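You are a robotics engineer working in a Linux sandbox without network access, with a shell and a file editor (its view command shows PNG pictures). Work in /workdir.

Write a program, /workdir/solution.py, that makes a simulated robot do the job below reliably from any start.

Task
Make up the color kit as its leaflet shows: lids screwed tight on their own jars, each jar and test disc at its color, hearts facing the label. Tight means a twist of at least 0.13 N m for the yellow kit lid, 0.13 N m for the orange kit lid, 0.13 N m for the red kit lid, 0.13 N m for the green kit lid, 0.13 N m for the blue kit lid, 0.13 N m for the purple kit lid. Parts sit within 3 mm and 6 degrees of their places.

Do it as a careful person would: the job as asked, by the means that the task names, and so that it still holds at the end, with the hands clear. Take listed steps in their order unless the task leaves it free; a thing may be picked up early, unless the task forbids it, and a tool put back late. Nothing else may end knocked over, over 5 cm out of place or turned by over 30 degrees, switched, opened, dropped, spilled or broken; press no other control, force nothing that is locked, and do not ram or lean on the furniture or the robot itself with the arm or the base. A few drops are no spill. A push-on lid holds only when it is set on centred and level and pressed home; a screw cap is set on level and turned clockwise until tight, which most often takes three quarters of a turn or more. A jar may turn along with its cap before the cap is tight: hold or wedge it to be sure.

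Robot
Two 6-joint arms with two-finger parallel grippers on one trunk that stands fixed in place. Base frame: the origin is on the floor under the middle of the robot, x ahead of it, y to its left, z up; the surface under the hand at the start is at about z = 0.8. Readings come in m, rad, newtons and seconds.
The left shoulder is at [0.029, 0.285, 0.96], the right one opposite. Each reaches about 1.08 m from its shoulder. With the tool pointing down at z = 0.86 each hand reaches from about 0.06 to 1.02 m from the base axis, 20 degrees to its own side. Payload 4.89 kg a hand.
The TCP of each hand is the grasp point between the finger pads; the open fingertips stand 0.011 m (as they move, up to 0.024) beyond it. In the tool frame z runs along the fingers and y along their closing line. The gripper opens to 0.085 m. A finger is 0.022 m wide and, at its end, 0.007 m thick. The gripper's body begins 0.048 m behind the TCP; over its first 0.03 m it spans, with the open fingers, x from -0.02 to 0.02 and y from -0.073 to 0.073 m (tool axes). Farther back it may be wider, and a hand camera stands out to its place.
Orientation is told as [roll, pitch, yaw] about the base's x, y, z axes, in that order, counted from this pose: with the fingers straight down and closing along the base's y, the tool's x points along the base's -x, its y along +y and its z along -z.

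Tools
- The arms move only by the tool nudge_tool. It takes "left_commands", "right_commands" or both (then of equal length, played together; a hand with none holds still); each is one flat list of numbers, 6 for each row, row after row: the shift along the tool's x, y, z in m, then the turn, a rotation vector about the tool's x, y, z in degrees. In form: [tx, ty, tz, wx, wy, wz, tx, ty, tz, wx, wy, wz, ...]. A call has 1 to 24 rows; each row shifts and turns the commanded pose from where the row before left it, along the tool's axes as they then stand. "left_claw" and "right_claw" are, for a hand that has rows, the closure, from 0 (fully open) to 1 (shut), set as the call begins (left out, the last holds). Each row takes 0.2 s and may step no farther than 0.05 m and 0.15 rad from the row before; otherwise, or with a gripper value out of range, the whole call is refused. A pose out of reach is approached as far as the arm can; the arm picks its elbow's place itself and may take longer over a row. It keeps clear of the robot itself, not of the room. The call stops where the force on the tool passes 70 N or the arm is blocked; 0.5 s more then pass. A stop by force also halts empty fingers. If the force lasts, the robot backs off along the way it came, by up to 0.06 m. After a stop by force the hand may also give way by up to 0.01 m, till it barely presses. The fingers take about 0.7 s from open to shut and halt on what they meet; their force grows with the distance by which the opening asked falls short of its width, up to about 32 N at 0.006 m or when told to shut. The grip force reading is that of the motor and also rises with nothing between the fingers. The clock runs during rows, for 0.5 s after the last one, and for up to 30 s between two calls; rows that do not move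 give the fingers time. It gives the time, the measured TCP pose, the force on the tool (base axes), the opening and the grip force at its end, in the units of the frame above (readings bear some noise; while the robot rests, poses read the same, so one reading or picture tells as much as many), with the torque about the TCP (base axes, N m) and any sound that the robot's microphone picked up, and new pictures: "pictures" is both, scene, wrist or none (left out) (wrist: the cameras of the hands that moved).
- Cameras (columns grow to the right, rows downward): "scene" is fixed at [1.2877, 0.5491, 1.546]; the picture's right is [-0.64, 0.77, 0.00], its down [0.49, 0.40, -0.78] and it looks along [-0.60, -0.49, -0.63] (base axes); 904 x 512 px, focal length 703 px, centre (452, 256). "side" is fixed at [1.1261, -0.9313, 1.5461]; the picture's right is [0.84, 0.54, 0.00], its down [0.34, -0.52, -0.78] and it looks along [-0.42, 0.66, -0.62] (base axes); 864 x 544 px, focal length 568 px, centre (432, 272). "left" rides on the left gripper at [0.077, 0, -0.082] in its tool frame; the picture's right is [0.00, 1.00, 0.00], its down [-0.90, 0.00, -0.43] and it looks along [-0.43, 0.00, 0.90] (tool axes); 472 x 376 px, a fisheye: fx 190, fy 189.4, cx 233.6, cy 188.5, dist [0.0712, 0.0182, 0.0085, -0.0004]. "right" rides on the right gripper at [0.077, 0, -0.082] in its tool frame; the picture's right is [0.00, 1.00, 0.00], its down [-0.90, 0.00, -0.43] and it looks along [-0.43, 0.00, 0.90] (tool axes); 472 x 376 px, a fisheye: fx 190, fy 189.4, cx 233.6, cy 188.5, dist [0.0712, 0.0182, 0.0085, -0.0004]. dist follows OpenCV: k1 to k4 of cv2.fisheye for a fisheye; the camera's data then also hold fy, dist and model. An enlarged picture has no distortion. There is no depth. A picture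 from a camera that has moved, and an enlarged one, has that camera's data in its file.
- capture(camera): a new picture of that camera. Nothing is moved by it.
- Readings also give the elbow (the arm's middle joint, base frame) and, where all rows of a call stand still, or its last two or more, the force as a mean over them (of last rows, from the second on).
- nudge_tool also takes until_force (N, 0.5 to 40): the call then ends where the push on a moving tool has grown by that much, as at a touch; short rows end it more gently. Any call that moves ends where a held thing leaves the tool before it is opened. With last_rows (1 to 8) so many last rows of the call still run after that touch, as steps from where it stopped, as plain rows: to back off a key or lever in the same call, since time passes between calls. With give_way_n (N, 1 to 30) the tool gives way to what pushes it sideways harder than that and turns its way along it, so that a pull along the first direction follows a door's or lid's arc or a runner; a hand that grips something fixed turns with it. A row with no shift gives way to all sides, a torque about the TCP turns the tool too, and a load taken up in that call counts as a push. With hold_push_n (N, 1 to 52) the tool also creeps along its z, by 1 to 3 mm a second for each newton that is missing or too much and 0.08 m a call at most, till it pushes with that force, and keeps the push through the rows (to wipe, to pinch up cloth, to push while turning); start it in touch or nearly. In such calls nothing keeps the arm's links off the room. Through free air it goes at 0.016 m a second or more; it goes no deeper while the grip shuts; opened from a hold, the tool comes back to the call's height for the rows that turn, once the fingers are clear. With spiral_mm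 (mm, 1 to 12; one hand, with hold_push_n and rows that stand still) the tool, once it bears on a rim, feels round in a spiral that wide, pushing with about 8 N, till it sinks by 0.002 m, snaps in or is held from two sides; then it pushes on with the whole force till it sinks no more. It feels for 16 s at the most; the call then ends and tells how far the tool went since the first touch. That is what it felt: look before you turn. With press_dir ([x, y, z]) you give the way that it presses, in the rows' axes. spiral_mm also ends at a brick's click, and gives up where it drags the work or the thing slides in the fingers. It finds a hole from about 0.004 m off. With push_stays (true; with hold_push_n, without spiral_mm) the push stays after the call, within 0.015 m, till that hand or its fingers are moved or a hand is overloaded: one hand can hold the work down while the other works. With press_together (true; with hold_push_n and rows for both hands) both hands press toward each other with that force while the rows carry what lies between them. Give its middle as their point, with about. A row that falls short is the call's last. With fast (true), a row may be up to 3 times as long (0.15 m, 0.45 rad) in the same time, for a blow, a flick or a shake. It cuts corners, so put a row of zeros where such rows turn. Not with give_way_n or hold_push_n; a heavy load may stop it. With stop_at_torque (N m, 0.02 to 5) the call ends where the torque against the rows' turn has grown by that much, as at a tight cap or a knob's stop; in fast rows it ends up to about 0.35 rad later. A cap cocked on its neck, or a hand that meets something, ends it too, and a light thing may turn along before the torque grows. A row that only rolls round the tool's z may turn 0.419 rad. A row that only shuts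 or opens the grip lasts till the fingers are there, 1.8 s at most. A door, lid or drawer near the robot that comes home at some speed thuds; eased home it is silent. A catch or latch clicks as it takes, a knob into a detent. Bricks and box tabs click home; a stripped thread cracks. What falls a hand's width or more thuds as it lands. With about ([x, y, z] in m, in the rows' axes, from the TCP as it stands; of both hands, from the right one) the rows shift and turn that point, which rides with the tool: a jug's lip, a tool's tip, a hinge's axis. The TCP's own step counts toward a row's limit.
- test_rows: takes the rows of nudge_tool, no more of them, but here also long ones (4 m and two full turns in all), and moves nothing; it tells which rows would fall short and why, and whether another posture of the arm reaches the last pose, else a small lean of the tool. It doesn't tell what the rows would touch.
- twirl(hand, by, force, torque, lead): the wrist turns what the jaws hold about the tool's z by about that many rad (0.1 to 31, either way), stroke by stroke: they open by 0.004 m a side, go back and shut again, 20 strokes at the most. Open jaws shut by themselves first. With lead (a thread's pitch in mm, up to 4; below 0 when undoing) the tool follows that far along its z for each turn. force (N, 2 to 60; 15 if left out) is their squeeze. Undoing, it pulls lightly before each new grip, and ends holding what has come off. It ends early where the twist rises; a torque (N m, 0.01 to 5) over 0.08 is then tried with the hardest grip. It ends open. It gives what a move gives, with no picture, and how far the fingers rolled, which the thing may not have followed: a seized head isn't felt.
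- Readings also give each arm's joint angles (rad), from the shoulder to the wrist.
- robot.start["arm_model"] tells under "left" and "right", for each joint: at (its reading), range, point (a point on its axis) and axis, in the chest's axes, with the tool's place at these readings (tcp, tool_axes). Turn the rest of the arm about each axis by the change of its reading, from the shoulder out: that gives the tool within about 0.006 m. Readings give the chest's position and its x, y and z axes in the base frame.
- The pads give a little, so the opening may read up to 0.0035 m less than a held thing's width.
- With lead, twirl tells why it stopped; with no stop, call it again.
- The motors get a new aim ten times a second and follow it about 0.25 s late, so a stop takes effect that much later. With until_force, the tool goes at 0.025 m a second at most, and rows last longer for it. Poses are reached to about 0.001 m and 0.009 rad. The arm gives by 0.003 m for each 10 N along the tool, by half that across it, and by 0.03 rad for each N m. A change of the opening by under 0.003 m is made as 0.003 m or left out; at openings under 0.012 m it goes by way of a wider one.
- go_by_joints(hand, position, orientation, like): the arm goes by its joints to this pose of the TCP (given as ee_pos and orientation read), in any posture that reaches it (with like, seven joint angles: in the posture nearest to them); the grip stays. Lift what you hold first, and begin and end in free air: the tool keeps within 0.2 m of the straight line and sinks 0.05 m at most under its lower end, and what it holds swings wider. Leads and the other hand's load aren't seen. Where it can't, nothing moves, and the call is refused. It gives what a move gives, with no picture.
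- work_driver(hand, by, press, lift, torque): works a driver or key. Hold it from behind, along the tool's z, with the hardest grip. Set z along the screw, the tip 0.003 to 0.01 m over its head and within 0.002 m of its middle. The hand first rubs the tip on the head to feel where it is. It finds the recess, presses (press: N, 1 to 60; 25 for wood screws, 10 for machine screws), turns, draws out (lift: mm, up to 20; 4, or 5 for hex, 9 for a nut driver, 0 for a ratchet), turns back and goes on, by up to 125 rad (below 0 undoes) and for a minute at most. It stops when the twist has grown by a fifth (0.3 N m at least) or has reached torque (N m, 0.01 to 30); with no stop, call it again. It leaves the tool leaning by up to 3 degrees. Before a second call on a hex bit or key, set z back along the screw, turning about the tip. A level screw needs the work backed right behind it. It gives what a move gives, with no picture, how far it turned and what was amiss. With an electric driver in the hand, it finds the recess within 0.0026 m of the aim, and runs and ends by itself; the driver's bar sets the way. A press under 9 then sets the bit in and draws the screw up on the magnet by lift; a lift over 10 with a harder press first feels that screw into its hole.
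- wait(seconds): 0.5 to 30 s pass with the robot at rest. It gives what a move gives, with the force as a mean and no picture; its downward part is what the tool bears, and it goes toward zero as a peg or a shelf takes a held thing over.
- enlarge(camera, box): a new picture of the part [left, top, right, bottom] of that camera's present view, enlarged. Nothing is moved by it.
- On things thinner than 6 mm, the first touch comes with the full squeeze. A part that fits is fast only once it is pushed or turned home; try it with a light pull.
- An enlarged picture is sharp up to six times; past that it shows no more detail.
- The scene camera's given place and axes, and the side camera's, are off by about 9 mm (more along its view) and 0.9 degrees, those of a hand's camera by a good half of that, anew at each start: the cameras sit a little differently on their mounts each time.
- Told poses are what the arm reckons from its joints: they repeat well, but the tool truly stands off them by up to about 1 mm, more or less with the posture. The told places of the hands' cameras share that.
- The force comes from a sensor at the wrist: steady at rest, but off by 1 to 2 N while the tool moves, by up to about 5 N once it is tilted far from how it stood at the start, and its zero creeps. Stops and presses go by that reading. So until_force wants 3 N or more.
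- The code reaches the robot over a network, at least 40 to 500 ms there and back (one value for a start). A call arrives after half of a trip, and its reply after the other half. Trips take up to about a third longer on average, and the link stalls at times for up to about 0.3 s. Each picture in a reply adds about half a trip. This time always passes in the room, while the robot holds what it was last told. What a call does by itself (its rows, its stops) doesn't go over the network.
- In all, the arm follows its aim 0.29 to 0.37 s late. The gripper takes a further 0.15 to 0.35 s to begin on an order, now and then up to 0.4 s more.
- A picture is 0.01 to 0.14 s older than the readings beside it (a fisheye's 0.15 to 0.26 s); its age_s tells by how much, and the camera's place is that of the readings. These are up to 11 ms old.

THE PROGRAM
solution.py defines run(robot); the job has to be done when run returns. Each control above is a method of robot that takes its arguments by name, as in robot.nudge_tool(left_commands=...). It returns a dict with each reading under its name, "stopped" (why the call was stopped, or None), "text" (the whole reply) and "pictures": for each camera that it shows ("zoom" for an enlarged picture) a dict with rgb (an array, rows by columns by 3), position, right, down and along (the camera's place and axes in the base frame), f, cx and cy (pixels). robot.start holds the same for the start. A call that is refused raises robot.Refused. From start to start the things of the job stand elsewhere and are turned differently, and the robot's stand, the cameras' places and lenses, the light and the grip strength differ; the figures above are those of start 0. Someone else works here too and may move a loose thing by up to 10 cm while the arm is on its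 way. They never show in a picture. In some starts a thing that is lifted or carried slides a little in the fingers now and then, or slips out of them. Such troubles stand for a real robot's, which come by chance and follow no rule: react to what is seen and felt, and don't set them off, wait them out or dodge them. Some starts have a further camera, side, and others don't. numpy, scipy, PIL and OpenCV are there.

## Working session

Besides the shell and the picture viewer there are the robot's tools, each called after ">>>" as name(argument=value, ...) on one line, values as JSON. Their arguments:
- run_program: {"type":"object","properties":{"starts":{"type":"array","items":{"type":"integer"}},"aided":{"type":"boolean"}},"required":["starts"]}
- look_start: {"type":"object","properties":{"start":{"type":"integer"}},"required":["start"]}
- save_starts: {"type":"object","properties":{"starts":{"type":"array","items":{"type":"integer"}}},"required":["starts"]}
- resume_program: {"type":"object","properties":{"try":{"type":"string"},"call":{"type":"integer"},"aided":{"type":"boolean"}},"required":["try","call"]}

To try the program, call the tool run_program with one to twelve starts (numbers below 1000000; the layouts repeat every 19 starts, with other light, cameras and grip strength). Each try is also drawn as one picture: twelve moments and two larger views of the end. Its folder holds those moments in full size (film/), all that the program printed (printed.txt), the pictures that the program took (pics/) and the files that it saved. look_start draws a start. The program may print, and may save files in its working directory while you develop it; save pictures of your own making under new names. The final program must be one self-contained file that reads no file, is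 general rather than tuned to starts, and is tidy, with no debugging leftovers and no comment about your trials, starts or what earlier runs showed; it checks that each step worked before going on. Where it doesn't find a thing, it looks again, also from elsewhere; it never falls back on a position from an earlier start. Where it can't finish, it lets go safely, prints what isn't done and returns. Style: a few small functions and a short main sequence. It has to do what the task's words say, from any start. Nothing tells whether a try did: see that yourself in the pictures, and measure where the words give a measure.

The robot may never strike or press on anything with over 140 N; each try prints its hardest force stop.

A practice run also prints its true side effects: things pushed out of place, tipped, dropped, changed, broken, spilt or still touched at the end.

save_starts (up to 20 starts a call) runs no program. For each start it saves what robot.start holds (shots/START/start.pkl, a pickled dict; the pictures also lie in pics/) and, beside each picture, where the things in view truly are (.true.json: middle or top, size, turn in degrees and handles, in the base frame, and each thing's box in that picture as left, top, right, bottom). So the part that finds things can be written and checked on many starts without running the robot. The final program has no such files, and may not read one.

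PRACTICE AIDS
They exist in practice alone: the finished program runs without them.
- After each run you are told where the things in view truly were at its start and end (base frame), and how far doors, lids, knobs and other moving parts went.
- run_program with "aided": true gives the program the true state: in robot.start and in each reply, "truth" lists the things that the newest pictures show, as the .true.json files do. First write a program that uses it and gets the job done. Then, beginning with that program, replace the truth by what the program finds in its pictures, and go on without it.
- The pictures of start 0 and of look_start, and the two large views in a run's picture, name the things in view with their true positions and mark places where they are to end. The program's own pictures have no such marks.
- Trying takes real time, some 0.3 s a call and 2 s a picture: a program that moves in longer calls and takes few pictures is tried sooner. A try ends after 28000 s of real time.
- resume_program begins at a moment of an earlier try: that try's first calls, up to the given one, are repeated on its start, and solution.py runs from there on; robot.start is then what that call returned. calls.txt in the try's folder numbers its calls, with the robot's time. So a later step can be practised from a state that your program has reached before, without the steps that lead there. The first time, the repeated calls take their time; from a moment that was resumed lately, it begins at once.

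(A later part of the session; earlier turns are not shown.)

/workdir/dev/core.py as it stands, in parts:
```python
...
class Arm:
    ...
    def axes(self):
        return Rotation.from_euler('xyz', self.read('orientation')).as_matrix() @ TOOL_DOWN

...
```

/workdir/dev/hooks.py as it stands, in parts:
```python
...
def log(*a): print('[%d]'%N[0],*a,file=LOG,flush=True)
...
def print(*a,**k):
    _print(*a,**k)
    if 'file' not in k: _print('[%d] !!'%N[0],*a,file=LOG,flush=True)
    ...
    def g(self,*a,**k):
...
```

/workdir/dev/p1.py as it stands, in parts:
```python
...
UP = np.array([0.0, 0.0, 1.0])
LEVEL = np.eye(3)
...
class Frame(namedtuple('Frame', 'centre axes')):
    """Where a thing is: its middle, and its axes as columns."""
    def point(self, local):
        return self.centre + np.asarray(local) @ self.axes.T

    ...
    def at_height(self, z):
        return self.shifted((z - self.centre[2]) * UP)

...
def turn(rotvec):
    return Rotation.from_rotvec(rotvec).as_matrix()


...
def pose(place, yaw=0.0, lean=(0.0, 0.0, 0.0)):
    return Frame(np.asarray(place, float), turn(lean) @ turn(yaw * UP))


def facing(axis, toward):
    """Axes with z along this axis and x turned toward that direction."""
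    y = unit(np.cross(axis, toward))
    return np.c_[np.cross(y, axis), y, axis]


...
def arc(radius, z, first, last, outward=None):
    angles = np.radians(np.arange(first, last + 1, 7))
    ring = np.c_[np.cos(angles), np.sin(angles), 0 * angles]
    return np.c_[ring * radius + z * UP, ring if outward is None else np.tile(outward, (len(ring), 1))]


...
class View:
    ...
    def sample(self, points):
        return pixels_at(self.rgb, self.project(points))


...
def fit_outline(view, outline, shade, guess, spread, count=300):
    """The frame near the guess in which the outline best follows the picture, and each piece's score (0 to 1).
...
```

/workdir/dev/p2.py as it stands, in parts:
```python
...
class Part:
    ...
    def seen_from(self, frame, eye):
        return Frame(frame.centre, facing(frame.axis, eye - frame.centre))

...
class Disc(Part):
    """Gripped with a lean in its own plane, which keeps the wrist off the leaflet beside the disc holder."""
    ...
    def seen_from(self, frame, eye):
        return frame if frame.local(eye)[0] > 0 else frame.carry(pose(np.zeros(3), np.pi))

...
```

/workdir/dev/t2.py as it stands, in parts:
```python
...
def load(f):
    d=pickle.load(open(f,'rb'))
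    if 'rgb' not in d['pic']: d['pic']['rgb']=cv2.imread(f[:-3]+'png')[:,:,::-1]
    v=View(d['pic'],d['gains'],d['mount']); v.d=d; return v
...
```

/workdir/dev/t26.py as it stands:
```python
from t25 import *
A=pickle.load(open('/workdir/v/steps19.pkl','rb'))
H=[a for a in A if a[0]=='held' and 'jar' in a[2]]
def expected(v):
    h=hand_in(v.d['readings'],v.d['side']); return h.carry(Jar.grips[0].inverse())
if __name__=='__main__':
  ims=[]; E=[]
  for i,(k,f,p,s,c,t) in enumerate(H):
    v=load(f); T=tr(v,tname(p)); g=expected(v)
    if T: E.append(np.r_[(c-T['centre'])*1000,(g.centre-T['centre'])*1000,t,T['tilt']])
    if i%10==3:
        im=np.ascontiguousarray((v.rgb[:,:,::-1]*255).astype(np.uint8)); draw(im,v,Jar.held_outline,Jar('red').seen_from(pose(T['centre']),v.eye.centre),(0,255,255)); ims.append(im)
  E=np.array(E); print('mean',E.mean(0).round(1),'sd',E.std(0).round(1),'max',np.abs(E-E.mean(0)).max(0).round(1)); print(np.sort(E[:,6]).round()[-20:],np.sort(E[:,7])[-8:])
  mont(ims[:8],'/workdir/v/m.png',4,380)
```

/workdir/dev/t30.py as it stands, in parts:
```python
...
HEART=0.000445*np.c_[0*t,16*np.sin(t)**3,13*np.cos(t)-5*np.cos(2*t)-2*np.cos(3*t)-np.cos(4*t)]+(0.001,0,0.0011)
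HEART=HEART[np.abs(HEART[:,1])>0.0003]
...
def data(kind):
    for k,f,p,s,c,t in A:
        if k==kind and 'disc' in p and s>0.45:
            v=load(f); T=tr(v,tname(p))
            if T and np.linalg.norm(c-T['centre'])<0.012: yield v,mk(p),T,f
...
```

```bash
cd /workdir/dev; cat > t31.py <<'E'
from t30 import *
def heart_roll(view,frame):
    rolls=np.radians(np.arange(-180,180,2)); lines=HEART@turn(rolls[:,None]*LEVEL[0]).transpose(0,2,1)
    depth=[]
    for shift in itertools.product([0],*[np.linspace(-0.0012,0.0012,7)]*2):
        inner,line,outer=(view.sample(frame.point(lines*(1,k,k)+shift)).max(-1)+0.02 for k in (0.8,1,1.2))
        depth.append(np.log(np.minimum(inner,outer)/line).mean(1))
    depth=np.max(depth,0)
    return rolls[depth.argmax()],depth.max()
O=[(None,arc(0.01587,0,-10,190)[:,[2,0,1,5,3,4]])]
if __name__=='__main__':
 for kind,step in ('near',1),('seat',2),('far',2):
    E=[]
    for v,part,T,fn in list(data(kind))[::step]:
        y=np.radians(T['yaw']+270); g=pose(np.array(T['centre'])+(0.002,0.001,0),y+0.02).at_height(0.827 if kind=='seat' else 0.826)
        f,s=fit_outline(v,O,part.shade,g,(0.004,0.004,0.0002,0.001,0.06,0.1),150)
        ro,d=heart_roll(v,f); lean=np.degrees(np.arcsin(f.axes[2,0])); ro=np.degrees(ro)
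        E.append(np.r_[lean,ro,np.hypot(ro,lean)-T['tilt'],100*s[0],100*d])
        if abs(E[-1][2])>5: print(fn[14:],part,E[-1].round(),T['tilt'])
    e=np.array(E); print(kind,len(e),'mean',e.mean(0).round(1),'sd',e.std(0).round(1),'min s,d',np.sort(e[:,3])[:4].round(),np.sort(e[:,4])[:4].round(),flush=True)
 E=[]
 for k,f,p,s,c,t in [a for a in A if a[0] in('far','near') and a[2].split()[1] in('jar','lid') and a[3]>1.6][::8]:
    v=load(f); part=Disc(p.split()[0]); g=part.seen_from(pose(c).at_height(0.826),v.eye.centre); g=Frame(g.centre,facing(UP,v.eye.centre-c))
    fr,s=fit_outline(v,O,part.shade,g,(0.004,0.004,0.0002,0.001,0.06,0.1),150); E.append((p[-3:],round(100*s[0]),round(100*heart_roll(v,fr)[1])))
 print(sorted(E,key=lambda e:-e[2])[:10])
E
time python3 t31.py
```

```text
near 76 mean [ 4.2  1.6  0.6 52.8 70.4] sd [ 4.1  3.5  1.   8.7 19.8] min s,d [23. 25. 36. 37.] [34. 37. 39. 40.]
019_start24/p0645.pkl orange disc [ -9. -24.  13.  46.  29.] 12
019_start24/p0754.pkl purple disc [ -7. -16.   6.  31.  25.] 11
019_start26/p0548.pkl purple disc [-6.  0. -6. 47. 25.] 12
019_start26/p0646.pkl orange disc [-4.  8.  6. 42. 44.] 3
019_start27/p0645.pkl green disc [ -9. -22.  12.  33.  16.] 12
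019_start27/p0855.pkl purple disc [ -3. -98.  85.  24.   5.] 13
019_start27/p0875.pkl orange disc [-8. 20. 10. 50. 17.] 11
019_start28/p0596.pkl red disc [-6. 14. 10. 48. 26.] 5
019_start28/p0751.pkl red disc [-6. 10.  6. 47. 32.] 5
019_start31/p0591.pkl red disc [ -5. -20.  13.  44.  30.] 8
019_start31/p0747.pkl red disc [ -5. -20.  12.  42.  26.] 9
019_start31/p0927.pkl red disc [ -6. -20.  12.  44.  26.] 9
019_start34/p0678.pkl red disc [-7.  2.  6. 47. 23.] 1
019_start36/p0608.pkl red disc [ -7. -22.  11.  48.  24.] 12
019_start36/p0774.pkl red disc [-11. -20.  10.  38.  19.] 13
seat 97 mean [ -1.9 -10.5   2.2  41.1  61.5] sd [ 3.9 17.   9.3  8.4 27.3] min s,d [23. 23. 24. 24.] [ 5. 16. 17. 18.]
far 38 mean [ 4.1  0.4 -0.3 48.  64.4] sd [ 3.   2.8  1.4  6.6 16.3] min s,d [31. 34. 38. 39.] [38. 41. 43. 44.]
[('lid', 59, 31), ('lid', 48, 21), ('lid', 12, 21), ('lid', 76, 18), ('lid', 44, 17), ('lid', 58, 16), ('lid', 43, 15), ('lid', 62, 15), ('lid', 26, 14), ('lid', 44, 14)]
real	0m57.288s
user	0m55.465s
sys	0m1.197s
```

```bash
cd /workdir; ls; ls dev; wc -l dev/p1.py dev/p2.py dev/p3.py dev/hooks.py; cat dev/build.sh; cat dev/p1.py
```

```text
dev
pics
runs
shots
solution.py
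start0
v
build.sh
c1.py
c2.py
c3.py
c4.py
c5.py
c6.py
c7.py
core.py
core_old.py
cs.py
d1.py
dbg.py
e1.py
e18.py
e19.py
e2.py
ed.py
f1.py
f2.py
f3.py
f4.py
f5.py
hooks.py
ins.py
k10.py
k11.py
k12.py
k2.py
k3.py
k4.py
k5.py
k6.py
k7.py
k8.py
k9.py
kin.py
lib0.py
mont.py
o1.py
p1.py
p1_017.py
p2.py
p2_017.py
p3.py
p3_017.py
rect.py
sc.py
t1.py
t10.py
t11.py
t12.py
t13.py
t14.py
t15.py
t16.py
t17.py
t2.py
t20.py
t21.py
t22.py
t23.py
t24.py
t25.py
t26.py
t27.py
t28.py
t29.py
t3.py
t30.py
t31.py
t4.py
t5.py
t6.py
t7.py
t8.py
t9.py
x1.py
x18.py
x2.py
x3.py
  345 dev/p1.py
  328 dev/p2.py
  278 dev/p3.py
   71 dev/hooks.py
 1022 total
#!/bin/bash
# build.sh [extra files] -> solution.py
cd /workdir; cat dev/p1.py dev/p2.py dev/p3.py "$@" > solution.py; python3 -c "import ast;ast.parse(open('solution.py').read())"; wc -l solution.py
"""Makes up the color kit as its leaflet shows: jars, lids, test discs, graphite block and bottle.

The hand cameras are calibrated on the rack's labels. Each part is then found, measured, carried
to its place and checked there; a part that is not in its place is found and placed again.
"""
import itertools
from collections import namedtuple

import cv2
import numpy as np
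from scipy.optimize import least_squares
from scipy.spatial.distance import cdist
from scipy.spatial.transform import Rotation

UP = np.array([0.0, 0.0, 1.0])
LEVEL = np.eye(3)
TOOL_DOWN = np.diag([-1.0, 1.0, -1.0])
CAMERA_ON_HAND = np.array([-0.077, 0.0, 0.082])
FULL_OPENING = 0.085
TABLE_TOP = 0.8
CLEAR_HEIGHT = 0.92
EASY_REACH, FULL_REACH = 0.88, 0.895
TIGHTENING_TWIST = 0.2
ATTEMPTS = 3

# Where a hand goes to look for parts: ahead of the rack, to its left, and the height.
LOOKOUTS = [(0.07, 0.25, 1.05), (0.0, 0.15, 1.08), (-0.07, -0.2, 1.0), (0.08, -0.21, 1.1)]

# Hue from, hue to (degrees), least saturation and least value of each color, in the leaflet's order.
SHADES = {'purple': (262, 325, 0.2, 0.15), 'blue': (214, 245, 0.3, 0.15), 'green': (85, 155, 0.22, 0.15),
          'red': (-14, 13, 0.45, 0.15), 'orange': (20, 39, 0.56, 0.4), 'yellow': (42, 68, 0.4, 0.4)}
# An upright disc is lit by the wood before it, so it looks darker and warmer.
DISC_SHADES = {'purple': (270, 345, 0.25, 0.12), 'blue': (214, 262, 0.2, 0.12), 'green': (62, 155, 0.3, 0.12),
               'red': (-14, 19, 0.62, 0.15), 'orange': (19, 35, 0.65, 0.25), 'yellow': (35, 62, 0.62, 0.25)}

# The rack's frame lies in the middle of its top; x points from a label to its jar.
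RACK_TOP = TABLE_TOP + 0.021
RACK_HALF = np.array([0.085, 0.116])
POCKETS = {'purple': (-0.025, -0.028), 'blue': (-0.025, 0.028), 'green': (-0.025, 0.084),
           'red': (0.054, -0.028), 'orange': (0.054, 0.028), 'yellow': (0.054, 0.084)}
LABELS = {color: np.array([x - 0.048, y, 0.0]) for color, (x, y) in POCKETS.items()}


class Trouble(Exception):
    """A step did not work out."""


# ---------------------------------------------------------------- geometry

class Frame(namedtuple('Frame', 'centre axes')):
    """Where a thing is: its middle, and its axes as columns."""

    def point(self, local):
        return self.centre + np.asarray(local) @ self.axes.T

    def local(self, points):
        return (points - self.centre) @ self.axes

    def carry(self, inner):
        return Frame(self.point(inner.centre), self.axes @ inner.axes)

    def inverse(self):
        return Frame(-self.centre @ self.axes, self.axes.T)

    def shifted(self, shift):
        return Frame(self.centre + shift, self.axes)

    def at_height(self, z):
        return self.shifted((z - self.centre[2]) * UP)

    def backed(self, rise):
        """Moved along its own z until it is this much higher."""
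        return self.shifted(rise * self.axis / self.axis[2])

    @property
    def axis(self):
        return self.axes[:, 2]

    @property
    def lean(self):
        return lean_to(self.axis)

    @property
    def tilt(self):
        return np.linalg.norm(self.lean)

    @property
    def yaw(self):
        x, y, _ = turn(-self.lean) @ self.axes[:, 0]
        return np.arctan2(y, x)


def unit(vector):
    return vector / np.linalg.norm(vector)


def turn(rotvec):
    return Rotation.from_rotvec(rotvec).as_matrix()


def heading(angle):
    return np.array([np.cos(angle), np.sin(angle), 0.0])


def wrap(angle, period=2 * np.pi):
    return (angle + period / 2) % period - period / 2


def lean_to(axis):
    """The shortest rotation vector that takes the vertical to this axis."""
    normal = np.cross(UP, axis)
    return normal / max(np.linalg.norm(normal), 1e-9) * np.arccos(np.clip(axis[2], -1, 1))


def pose(place, yaw=0.0, lean=(0.0, 0.0, 0.0)):
    return Frame(np.asarray(place, float), turn(lean) @ turn(yaw * UP))


def facing(axis, toward):
    """Axes with z along this axis and x turned toward that direction."""
    y = unit(np.cross(axis, toward))
    return np.c_[np.cross(y, axis), y, axis]


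def level_grid(centre, half, step):
    x, y = (np.arange(-h, h, step) for h in half)
    return centre + x[:, None, None] * LEVEL[0] + y[None, :, None] * LEVEL[1]


# ---------------------------------------------------------------- outlines
# An outline lists pieces: a shade (None for the part's own), and rows of a point and its outward direction.

def arc(radius, z, first, last, outward=None):
    angles = np.radians(np.arange(first, last + 1, 7))
    ring = np.c_[np.cos(angles), np.sin(angles), 0 * angles]
    return np.c_[ring * radius + z * UP, ring if outward is None else np.tile(outward, (len(ring), 1))]


def edge(first, last, outward):
    return np.c_[np.linspace(first, last, 10), np.tile(outward, (10, 1))]


def flanks(radius, low, high):
    return np.vstack([edge((0, s * radius, low), (0, s * radius, high), (0, s, 0)) for s in (-1, 1)])


def rectangle(centre, x, y):
    rows = [edge((s * x, -0.8 * y, 0), (s * x, 0.8 * y, 0), (s, 0, 0)) for s in (-1, 1)]
    rows += [edge((-0.8 * x, s * y, 0), (0.8 * x, s * y, 0), (0, s, 0)) for s in (-1, 1)]
    return np.vstack(rows) + np.r_[centre, 0, 0, 0]


def heart():
    """Both borders of the line that is printed on a disc, with the line as their outside."""
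    t = np.radians(np.r_[24:146:5, -24:-146:-5])
    line = 0.000445 * np.c_[0 * t, 16 * np.sin(t) ** 3,
                            13 * np.cos(t) - 5 * np.cos(2 * t) - 2 * np.cos(3 * t) - np.cos(4 * t)]
    across = np.vstack([np.cross(np.gradient(half, axis=0), LEVEL[0]) for half in np.split(line, 2)])
    across /= np.linalg.norm(across, axis=1, keepdims=True)
    return np.vstack([np.c_[line + (0.001, 0, -0.00085) - 0.0005 * s * across, s * across] for s in (-1, 1)])


LABEL_OUTLINE = [(None, rectangle((0, -0.011, 0), 0.006, 0.011)), ('white', rectangle((0, 0.011, 0), 0.006, 0.011))]


# ---------------------------------------------------------------- pictures

class View:
    """A hand camera's picture, white-balanced, with the camera's corrected place."""

    def __init__(self, picture, gains, mount):
        self.data = picture
        self.rgb = np.clip(picture['rgb'] * (gains / 255), 0, 1).astype(np.float32)
        self.remount(mount)

    def remount(self, mount):
        told = np.array([self.data[k] for k in ('right', 'down', 'along')]).T
        self.eye = Frame(self.data['position'] + told @ mount[:3], told @ turn(mount[3:]))
        return self

    def project(self, points):
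        lens, seen = self.data, self.eye.local(points)
        if 'dist' in lens:
            off_axis = np.maximum(np.hypot(seen[..., 0], seen[..., 1]), 1e-9)
            angle = np.arctan2(off_axis, seen[..., 2])
            scale = angle * np.polyval(np.r_[lens['dist'][::-1], 1], angle ** 2) / off_axis
        else:
            scale = 1 / np.maximum(seen[..., 2], 1e-3)
        focus, middle = (lens['f'], lens.get('fy', lens['f'])), (lens['cx'] - 0.5, lens['cy'] - 0.5)
        return seen[..., :2] * scale[..., None] * focus + middle

    def pixels_per_metre(self, points):
        return self.data['f'] / self.eye.local(points)[..., 2]

    def sample(self, points):
        return pixels_at(self.rgb, self.project(points))


def pixels_at(image, uv):
    return cv2.remap(image, uv.astype(np.float32), None, cv2.INTER_LINEAR)


def white_balance(picture):
    """Channel gains that make the table, the commonest near-neutral surface, gray."""
    points = level_grid((0.72, 0.1, TABLE_TOP), (0.28, 0.5), 0.004)
    rgb = cv2.blur(View(picture, np.ones(3), np.zeros(6)).sample(points), (2, 2)).reshape(-1, 3)
    chroma = np.log(rgb[(rgb.min(1) > 0.2) & (rgb.max(1) < 0.96)])
    chroma -= chroma.mean(1, keepdims=True)
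    gray = np.zeros(3)
    for radius in (0.3, 0.15, 0.1, 0.06, 0.04):
        near = np.linalg.norm(chroma - gray, axis=1) < radius
        if near.any():
            gray = np.median(chroma[near], 0)
    return np.exp(-gray)


def color_mask(rgb, shade):
    hue, saturation, value = cv2.split(cv2.cvtColor(rgb, cv2.COLOR_RGB2HSV))
    if shade == 'white':
        return (saturation < 0.22) & (value > 0.35)
    if shade == 'graphite':
        return (saturation * value < 0.09) & (value < 0.36) & (value > 0)
    low, high, least_saturation, least_value = shade
    return ((hue - low) % 360 < high - low) & (saturation > least_saturation) & (value > least_value)


def patches(mask, points, least, most):
    """Frames, with y along their length, of the mask's patches whose (width, length) in mm lies in this range."""
    count, labels, stats, _ = cv2.connectedComponentsWithStats(mask.astype(np.uint8))
    for number in range(1, count):
        if stats[number, cv2.CC_STAT_AREA] > 30:
            inside = points[labels == number]
            frame = Frame(inside.mean(0), facing(UP, np.r_[np.linalg.eigh(np.cov(inside[:, :2].T))[1][:, 0], 0]))
            size = 1000 * np.ptp(frame.local(inside)[:, :2], axis=0)
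            if np.all(size > least) and np.all(size < most):
                yield frame


def outline_samples(view, outline, own_shade, guess):
    """A function that gives, for changes of the guess, the pixels just inside and outside the outline."""
    layers = [(cv2.GaussianBlur(np.dstack([view.rgb, color_mask(view.rgb, shade or own_shade)]), (0, 0), 0.8), rows)
              for shade, rows in outline]
    scale = view.pixels_per_metre(guess.centre)

    def samples(changes, gap):
        centres, axes = guess.centre + changes[:, None, :3], (guess.axes @ turn(changes[:, 3:])).transpose(0, 2, 1)
        for image, rows in layers:
            uv = view.project(centres + rows[:, :3] @ axes)
            out = view.project(centres + (rows[:, :3] + 1e-4 * rows[:, 3:]) @ axes) - uv
            out *= max(gap * scale, 1.0) / (np.linalg.norm(out, axis=-1, keepdims=True) + 1e-9)
            yield pixels_at(image, uv - out), pixels_at(image, uv + out)
    return samples


def likeness(inner, outer):
    """Near 1 where the inside is evenly of the wanted color and the outside is not."""
    shade = inner[..., :3].mean(1, keepdims=True)
    near, far = (np.linalg.norm(side[..., :3] - shade, axis=-1) for side in (inner, outer))
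    return ((far - near) / (far + near + 0.08) * inner[..., 3]).mean(1)


def contrast(inner, outer):
    return np.sqrt(np.linalg.norm((inner - outer)[..., :3], axis=-1)).mean(1)


def fit_outline(view, outline, shade, guess, spread, count=300):
    """The frame near the guess in which the outline best follows the picture, and each piece's score (0 to 1).

    A cross-entropy search over shift and turn, from coarse color regions down to sharp edges.
    """
    samples = outline_samples(view, outline, shade, guess)
    random, mean, cover = np.random.default_rng(0), np.zeros(6), np.diag(np.square(spread))
    for measure, gaps in ((likeness, np.geomspace(0.0025, 0.0004, 28)), (contrast, [0.0003] * 14)):
        for gap in gaps:
            changes = random.multivariate_normal(mean, cover, count, check_valid='ignore')
            scores = np.mean([measure(*pair) for pair in samples(changes, gap)], 0)
            scores -= 0.001 * np.square(changes / np.maximum(spread, 1e-6)).sum(1)
            best = changes[np.argsort(-scores)[:count // 8]]
            cover, mean = (cover + (best - mean).T @ (best - mean) / len(best)) / 2, best.mean(0)
        cover *= 9
    scores = [likeness(*pair)[0] for pair in samples(mean[None], 0.0006)]
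    return Frame(guess.centre + mean[:3], guess.axes @ turn(mean[3:])), scores


# ---------------------------------------------------------------- the rack

def rack_at(x, y, yaw):
    return pose((x, y, RACK_TOP), yaw)


def spot_rack(view):
    """The rack's rough frame, from the pattern that the colored halves of its labels make."""
    points = level_grid((0.62, 0.0, RACK_TOP), (0.3, 0.4), 0.001)
    rgb = view.sample(points)
    found = {c: [complex(*p.centre[:2]) for p in patches(color_mask(rgb, shade), points, (4, 10), (19, 31))]
             for c, shade in SHADES.items()}
    model = {c: complex(x, y - 0.011) for c, (x, y, _) in LABELS.items()}
    best = []
    for a, b in itertools.combinations(LABELS, 2):
        for p, q in itertools.product(found[a], found[b]):
            spin = (q - p) / (model[b] - model[a])
            if abs(abs(spin) - 1) < 0.08:
                pairs = [(model[c], r) for c in LABELS for r in found[c]
                         if abs(p + spin * (model[c] - model[a]) - r) < 0.006]
                best = max(best, pairs, key=len)
    if len(best) < 4:
        return None
    model, seen = np.array(best).T
    yaw = np.angle(np.vdot(model - model.mean(), seen - seen.mean()))
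    centre = seen.mean() - np.exp(1j * yaw) * model.mean()
    return rack_at(centre.real, centre.imag, yaw)


def read_labels(view, rack):
    """Pixels of the middles of those labels that show clearly near their places on this rack."""
    marks = {}
    for color, place in LABELS.items():
        guess = Frame(rack.point(place), rack.axes)
        label, scores = fit_outline(view, LABEL_OUTLINE, SHADES[color], guess, [0.002, 0.002, 0.001, 0, 0, 0.01], 120)
        if min(scores) > 0.3:
            marks[color] = view.project(label.centre)
    return marks


def label_errors(view, rack, marks):
    """How far the seen labels lie from the rack's, in mm."""
    points = rack.point([LABELS[color] for color in marks])
    return ((view.project(points) - list(marks.values())) * 1000 / view.pixels_per_metre(points)[:, None]).ravel()


def fit_rack(view, rack, marks):
    fit = least_squares(lambda x: label_errors(view, rack_at(*x), marks), [*rack.centre[:2], rack.yaw],
                        loss='soft_l1', f_scale=0.3, x_scale=0.01)
    return rack_at(*fit.x)


def fit_mount(sightings, rack):
    """The camera's true seat on the hand, from pictures of the labels, and the misfit in mm."""
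    def errors(x):
        seen = [label_errors(view.remount(x[3:]), rack_at(*x[:3]), marks) for view, marks in sightings]
        return np.concatenate(seen + [x[3:6] / 0.05, x[6:] / 0.1])

    fit = least_squares(errors, np.r_[rack.centre[:2], rack.yaw, np.zeros(6)],
                        loss='soft_l1', f_scale=0.3, x_scale=0.01)
    return fit.x[3:], np.sqrt(np.mean(fit.fun ** 2))
```

```bash
cd /workdir; cat dev/p2.py
```

```text
def off_rack(rack, points):
    """How far these points lie beside the rack."""
    return np.linalg.norm(np.maximum(np.abs(rack.local(points)[..., :2]) - RACK_HALF, 0), axis=-1)


# ---------------------------------------------------------------- the parts

def grip(tips, width, yaw=180, pitch=0, roll=0):
    """The hand in a part's frame, with its fingertips at this point. They swing on an arc as they shut."""
    reach = np.sqrt(0.0575 ** 2 - (width / 2 - 0.0055) ** 2) - 0.0335
    axes = turn(np.radians(yaw) * UP) @ turn(np.radians([roll, pitch, 0]))
    return Frame(tips + reach * axes[:, 2], axes)


def viewpoint(centre, yaw, roll=0.0):
    """The hand's pose from which its camera sees this point from close by."""
    return Frame(centre, turn(yaw * UP) @ turn([roll, 0, 0])).carry(pose((-0.045, 0, 0.085)))


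class Part:
    """A part of the kit. Its z is its axis; its x points to the eye and, in the rack, to the label.

    Its slack is how far above its seat it may stop and still be past the seat's rim.
    """
    spread = (0.004, 0.004, 0.0015, 0.15, 0.15, 0.01)
    least_score, seated_score, margin, play = 0.4, 1.0, 0.04, 0.015
    held_outline = None
    shades = SHADES

    def __init__(self, color):
        self.color, self.shade = color, self.shades.get(color, color)
        self.tries, self.done = 0, False

    def __str__(self):
        return f'{self.color} {type(self).__name__.lower()}'

    def seat(self, rack):
        return rack.carry(pose(self.seat_offset + np.r_[POCKETS[self.color], 0], np.pi))

    def guesses(self, patch, eye):
        """The frames in which the part may stand to make this patch of color."""
        return [self.seen_from(pose(patch.centre).at_height(self.rest_height), eye)]

    def seen_from(self, frame, eye):
        return Frame(frame.centre, facing(frame.axis, eye - frame.centre))

    def is_it(self, view, frame):
        return True

    def colored(self, view, points):
        return color_mask(view.sample(points), self.shade)

    def viewpoint(self, frame, side):
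        return viewpoint(frame.centre, 0.0)

    def stances(self, frame, side):
        """Frames of the part to lay a grip on, the preferred ones first."""
        yaws = np.radians(sorted(range(-45, 135, 15), key=lambda yaw: abs(yaw - 60)))
        return [pose(frame.centre, side * yaw + np.pi, frame.lean) for yaw in yaws]

    def held(self, frame, grip):
        """The hand in the frame that the part is to have in its seat."""
        return grip

    def sits(self, frame, seat):
        shift = seat.local(frame.centre)
        return np.hypot(*shift[:2]) < 0.0045 and -0.006 < shift[2] < self.slack + 0.0005 and frame.tilt < 0.14


class Jar(Part):
    outline = [(None, np.vstack([arc(0.0157, 0.0022, 110, 250), arc(0.0163, 0.014, -56, 56)]))]
    held_outline = [(None, arc(0.0157, 0.0022, 110, 250)), (None, arc(0.0157, -0.012, -63, 63))]
    rest_height, patch_height, patch_size = 0.818, 0.824, ((22, 26), (46, 58))
    least_score = 0.22
    seat_offset, slack = np.array([0, 0, 0.007]), 0.004
    width = 0.037
    grips = [grip((0, 0, -0.0016), width)]

    def is_it(self, view, frame):
        return self.colored(view, frame.point(level_grid(0.008 * UP, (0.005, 0.005), 0.0005))).mean() > 0.7


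class Lid(Part):
    outline = held_outline = [(None, arc(0.0163, 0.005, 0, 359))]
    rest_height, patch_height, patch_size = 0.809, 0.814, ((22, 26), (46, 58))
    seat_offset, slack = np.array([0, 0, 0.0214]), 0.0022
    width = 0.038
    grips = [grip((0, 0, -0.0032), width)]

    def is_it(self, view, frame):
        return self.colored(view, frame.point(level_grid(0.005 * UP, (0.005, 0.005), 0.0005))).mean() < 0.5


class Disc(Part):
    """Gripped with a lean in its own plane, which keeps the wrist off the leaflet beside the disc holder."""
    outline = [(None, arc(0.01587, 0.001, -10, 190)[:, [2, 0, 1, 5, 3, 4]]), (None, heart())]
    rest_height, patch_height, patch_size = 0.826, 0.831, ((2, 20), (36, 44))
    spread = (0.004, 0.004, 0.001, 0.04, 0.04, 0.1)
    least_score, seated_score, play = 0.28, 0.6, 0.012
    shades = DISC_SHADES
    seat_offset, slack = np.array([-0.037, 0, 0.006]), 0.007
    width = 0.002
    grips = [grip((0, -0.0015, 0.004), width, yaw=-90, pitch=35), grip((0, -0.001, 0.003), width, yaw=-90, pitch=20)]

    def guesses(self, patch, eye):
        return [self.seen_from(patch.at_height(self.rest_height), eye)]

    def seen_from(self, frame, eye):
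        return frame if frame.local(eye)[0] > 0 else frame.carry(pose(np.zeros(3), np.pi))

    def viewpoint(self, frame, side):
        return viewpoint(frame.centre, frame.yaw + np.pi, -0.6 if side < 0 else 0.0)

    def stances(self, frame, side):
        """The fingers set it upright about its lower edge."""
        return [pose(frame.centre + 0.015 * frame.axes[2, 0] * heading(frame.yaw), frame.yaw)]

    def held(self, frame, grip):
        return pose(np.zeros(3), lean=(-frame.lean @ heading(frame.yaw), 0, 0)).carry(grip)

    def sits(self, frame, seat):
        shift = seat.local(frame.centre)
        return np.hypot(*shift[:2]) < 0.0045 and abs(shift[2]) < 0.003 and abs(wrap(frame.yaw - seat.yaw)) < 0.12


class Block(Part):
    """Gripped by its ends, with a lean away from the leaflet."""
    outline = [(None, rectangle((0, 0, 0.006), 0.0347, 0.0058))]
    rest_height, patch_height, patch_size = 0.812, 0.815, ((7, 58), (34, 100))
    spread = (0.004, 0.004, 0.001, 0.02, 0.02, 0.1)
    margin, slack = 0.055, 0.0018
    width = 0.0697
    grips = [grip((0, 0.005, 0.0045), width, yaw=-90, pitch=35)]

    def seat(self, rack):
        return rack.carry(pose((-0.030, -0.0881, 0.003), np.pi))

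    def guesses(self, patch, eye):
        return [pose(patch.centre, patch.yaw + np.pi / 2).at_height(self.rest_height)]

    def seen_from(self, frame, eye):
        return frame

    def viewpoint(self, frame, side):
        return self.stances(frame, side)[0].carry(self.grips[0]).backed(0.06)

    def stances(self, frame, side):
        return [pose(frame.centre, wrap(frame.yaw + 0.7, np.pi) - 0.7 + np.pi)]

    def sits(self, frame, seat):
        return super().sits(frame, seat) and abs(wrap(frame.yaw - seat.yaw, np.pi)) < 0.08


class Bottle(Part):
    """Gripped from well to its side, which keeps the wrist off the leaflet."""
    outline = [(None, np.vstack([flanks(0.0139, -0.022, 0.004), arc(0.0135, -0.0283, -49, 49, -UP)])),
               (None, arc(0.0122, 0.016, -49, 49, UP)), ('white', arc(0.0114, 0.0283, 110, 250))]
    rest_height, patch_height, patch_size = 0.833, 0.824, ((12, 22), (40, 75))
    spread = (0.005, 0.005, 0.002, 0.15, 0.15, 0.01)
    margin, slack = 0.05, 0.006
    width = 0.0276
    grips = [grip((0.0045, 0, -0.001), width, pitch=55)]

    def seat(self, rack):
        return rack.carry(pose((0.0478, -0.0878, 0.018), -np.pi / 2))

    def viewpoint(self, frame, side):
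        return pose(frame.centre, -np.pi / 2).carry(self.grips[0]).backed(0.055)

    def stances(self, frame, side):
        return [pose(frame.centre, -np.pi / 2, frame.lean)]


def candidates(view, rack, part):
    """Patches of the part's color and size that the camera sees fairly steeply, the nearest first."""
    points = level_grid(rack.at_height(part.patch_height).centre, (0.22, 0.55), 0.001)
    mask = cv2.morphologyEx(part.colored(view, points).astype(np.uint8), cv2.MORPH_CLOSE, np.ones((3, 3)))
    cv2.drawContours(mask, cv2.findContours(mask, cv2.RETR_EXTERNAL, cv2.CHAIN_APPROX_SIMPLE)[0], -1, 1, -1)
    found = [(np.linalg.norm((patch.centre - view.eye.centre)[:2]), patch)
             for patch in patches(mask, points, *part.patch_size)]
    return [patch for distance, patch in sorted(found, key=lambda pair: pair[0]) if distance < 0.32]


def clutter(view, rack, frame):
    """Points of the things that stand round a part."""
    points = level_grid(frame.at_height(RACK_TOP).centre, (0.09, 0.09), 0.003)
    rgb = view.sample(points)
    taken = np.any([color_mask(rgb, shade) for shade in [*SHADES.values(), 'graphite']], 0)
    taken |= off_rack(rack, points) == 0
    return points[taken & (np.linalg.norm((points - frame.centre)[..., :2], axis=-1) > 0.032)]


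def rank_grasps(grasps, obstacles):
    """Sorts poses of the hand by the room for the fingers and by how level they close."""
    def merit(hand):
        fingers = hand.point([(x, y, -0.02) for x in (-0.011, 0.011) for y in (-0.045, -0.034, 0.034, 0.045)])
        room = cdist(fingers[:, :2], obstacles[:, :2]).min(initial=0.02)
        return round(room - 0.1 * abs(hand.axes[2, 1]), 2)

    return sorted(grasps, key=merit, reverse=True)


# ---------------------------------------------------------------- an arm

def hand_in(readings, side):
    """The hand's frame: at the grasp point, with z up the wrist and y along the fingers' closing line."""
    axes = Rotation.from_euler('xyz', readings[f'{side}_orientation']).as_matrix()
    return Frame(np.array(readings[f'{side}_ee_pos']), axes)


class Arm:
    """One arm with its gripper and camera."""

    def __init__(self, robot, side, readings):
        self.robot, self.side, self.readings = robot, side, readings
        self.sign = 1 if side == 'left' else -1
        self.shoulder = np.add(robot.start['arm_model'][side]['point'][0], robot.start['chest position'])
        self.first_picture, self.first_hand = robot.start['pictures'][side], hand_in(robot.start, side)
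        self.gains, self.mount = white_balance(self.first_picture), np.zeros(6)

    def call(self, tool, **args):
        try:
            reply = getattr(self.robot, tool)(**args)
        except self.robot.Refused as refusal:
            raise Trouble(f'{tool} was refused: {refusal}') from refusal
        self.readings.update(reply)
        return reply

    def read(self, name):
        return np.array(self.readings[f'{self.side}_{name}'])

    @property
    def hand(self):
        return hand_in(self.readings, self.side)

    @property
    def middle_yaw(self):
        """The hand's yaw with the wrist in the middle of its range."""
        return -self.sign * self.read('joint angles')[0]

    def reach(self, hands):
        """How far the wrist has to go from the shoulder for these poses."""
        return max(np.linalg.norm(hand.point(0.26 * UP) - self.shoulder) for hand in hands)

    def play(self, rows, opening=None, **options):
        """Runs rows, in as many calls as they need; returns why they were stopped, or None."""
        if opening is not None:
            options[f'{self.side}_claw'] = float(np.clip(1 - opening / FULL_OPENING, 0, 1))
        for first in range(0, len(rows), 24):
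            options[f'{self.side}_commands'] = np.ravel(rows[first:first + 24]).astype(float).tolist()
            stopped = self.call('nudge_tool', **options)['stopped']
            if stopped:
                return stopped
        return None

    def rows_through(self, legs, swing):
        """Rows that take the hand through (pose, step length) legs without overwinding the wrist."""
        def numbers(frame, near):
            return np.r_[frame.centre, near + wrap(frame.yaw - near), frame.lean]

        rows, axes = [], self.hand.axes @ TOOL_DOWN
        last = numbers(self.hand, self.middle_yaw + self.sign * self.read('joint angles')[6])
        for goal, step in legs:
            change = numbers(goal, self.middle_yaw) - last
            length = max(np.linalg.norm(change[:3]) / step, (abs(change[3]) + np.linalg.norm(change[4:])) / swing)
            count = max(1, int(np.ceil(length)))
            for _ in range(count):
                last = last + change / count
                ahead = pose(last[:3], last[3], last[4:]).axes @ TOOL_DOWN
                rows.append(np.r_[axes.T @ change[:3] / count, Rotation.from_matrix(axes.T @ ahead).as_rotvec(True)])
                axes = ahead
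        return rows

    def move(self, goal, opening=None):
        """Goes straight to a pose through free air."""
        for _ in range(2):
            rows = self.rows_through([(goal, 0.045)], 0.3) + [np.zeros(6)]
            stopped = self.play(rows, opening, fast=bool(np.linalg.norm(np.array(rows)[:, 3:], axis=1).max() > 8.5))
            if not stopped:
                return
            if 'left the tool' not in stopped:
                break
        raise Trouble(f'the {self.side} arm was stopped: {stopped}')

    def feel(self, *legs):
        """Goes slowly through (pose, step length) legs; tells whether the hand touched something."""
        return bool(self.play(self.rows_through(legs, 0.1), until_force=4))

    def push_down(self, rows, **options):
        self.play([np.zeros(6)] * rows, hold_push_n=8, press_dir=(self.hand.axes[2] @ -TOOL_DOWN).tolist(), **options)

    def set_fingers(self, opening):
        self.play([np.zeros(6)], opening)

    def rise(self, height):
        """Backs the hand out along its own axis and, once it is clear of all things, goes straight up."""
        rise = min(height, CLEAR_HEIGHT) - self.hand.centre[2]
        if rise > 0.005:
            self.move(self.hand.backed(rise))
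        if self.hand.centre[2] < height - 0.02:
            self.move(self.hand.at_height(height))

    def travel(self, goal, opening=None):
        """Goes to a pose over the things on the table."""
        self.rise(goal.centre[2])
        if self.hand.centre[2] > goal.centre[2] + 0.06:
            self.move(goal.at_height(self.hand.centre[2]), opening)
        self.move(goal, opening)

    def park(self):
        self.travel(pose((0.42, self.sign * 0.48, 1.15)))

    def look(self):
        return View(self.call('capture', camera=self.side)['pictures'][self.side], self.gains, self.mount)

    def zoom(self, points, margin):
        """An enlarged picture that holds these points and a margin round them."""
        lens, ride = dict(self.first_picture), self.hand.axes @ self.first_hand.axes.T
        lens.update({k: ride @ lens[k] for k in ('right', 'down', 'along')}, position=self.hand.point(CAMERA_ON_HAND))
        points = np.reshape(points, (-1, 3))
        uv = View(lens, self.gains, self.mount).project(points)
        pad = margin * lens['f'] / np.linalg.norm(points.mean(0) - lens['position'])
        size = np.array(lens['rgb'].shape[1::-1])
        box = np.r_[np.clip(uv.min(0) - pad, 0, size - 40), np.clip(uv.max(0) + pad, 40, size)]
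        reply = self.call('enlarge', camera=self.side, box=box.round().astype(int).tolist())
        return View(reply['pictures']['zoom'], self.gains, self.mount)
```

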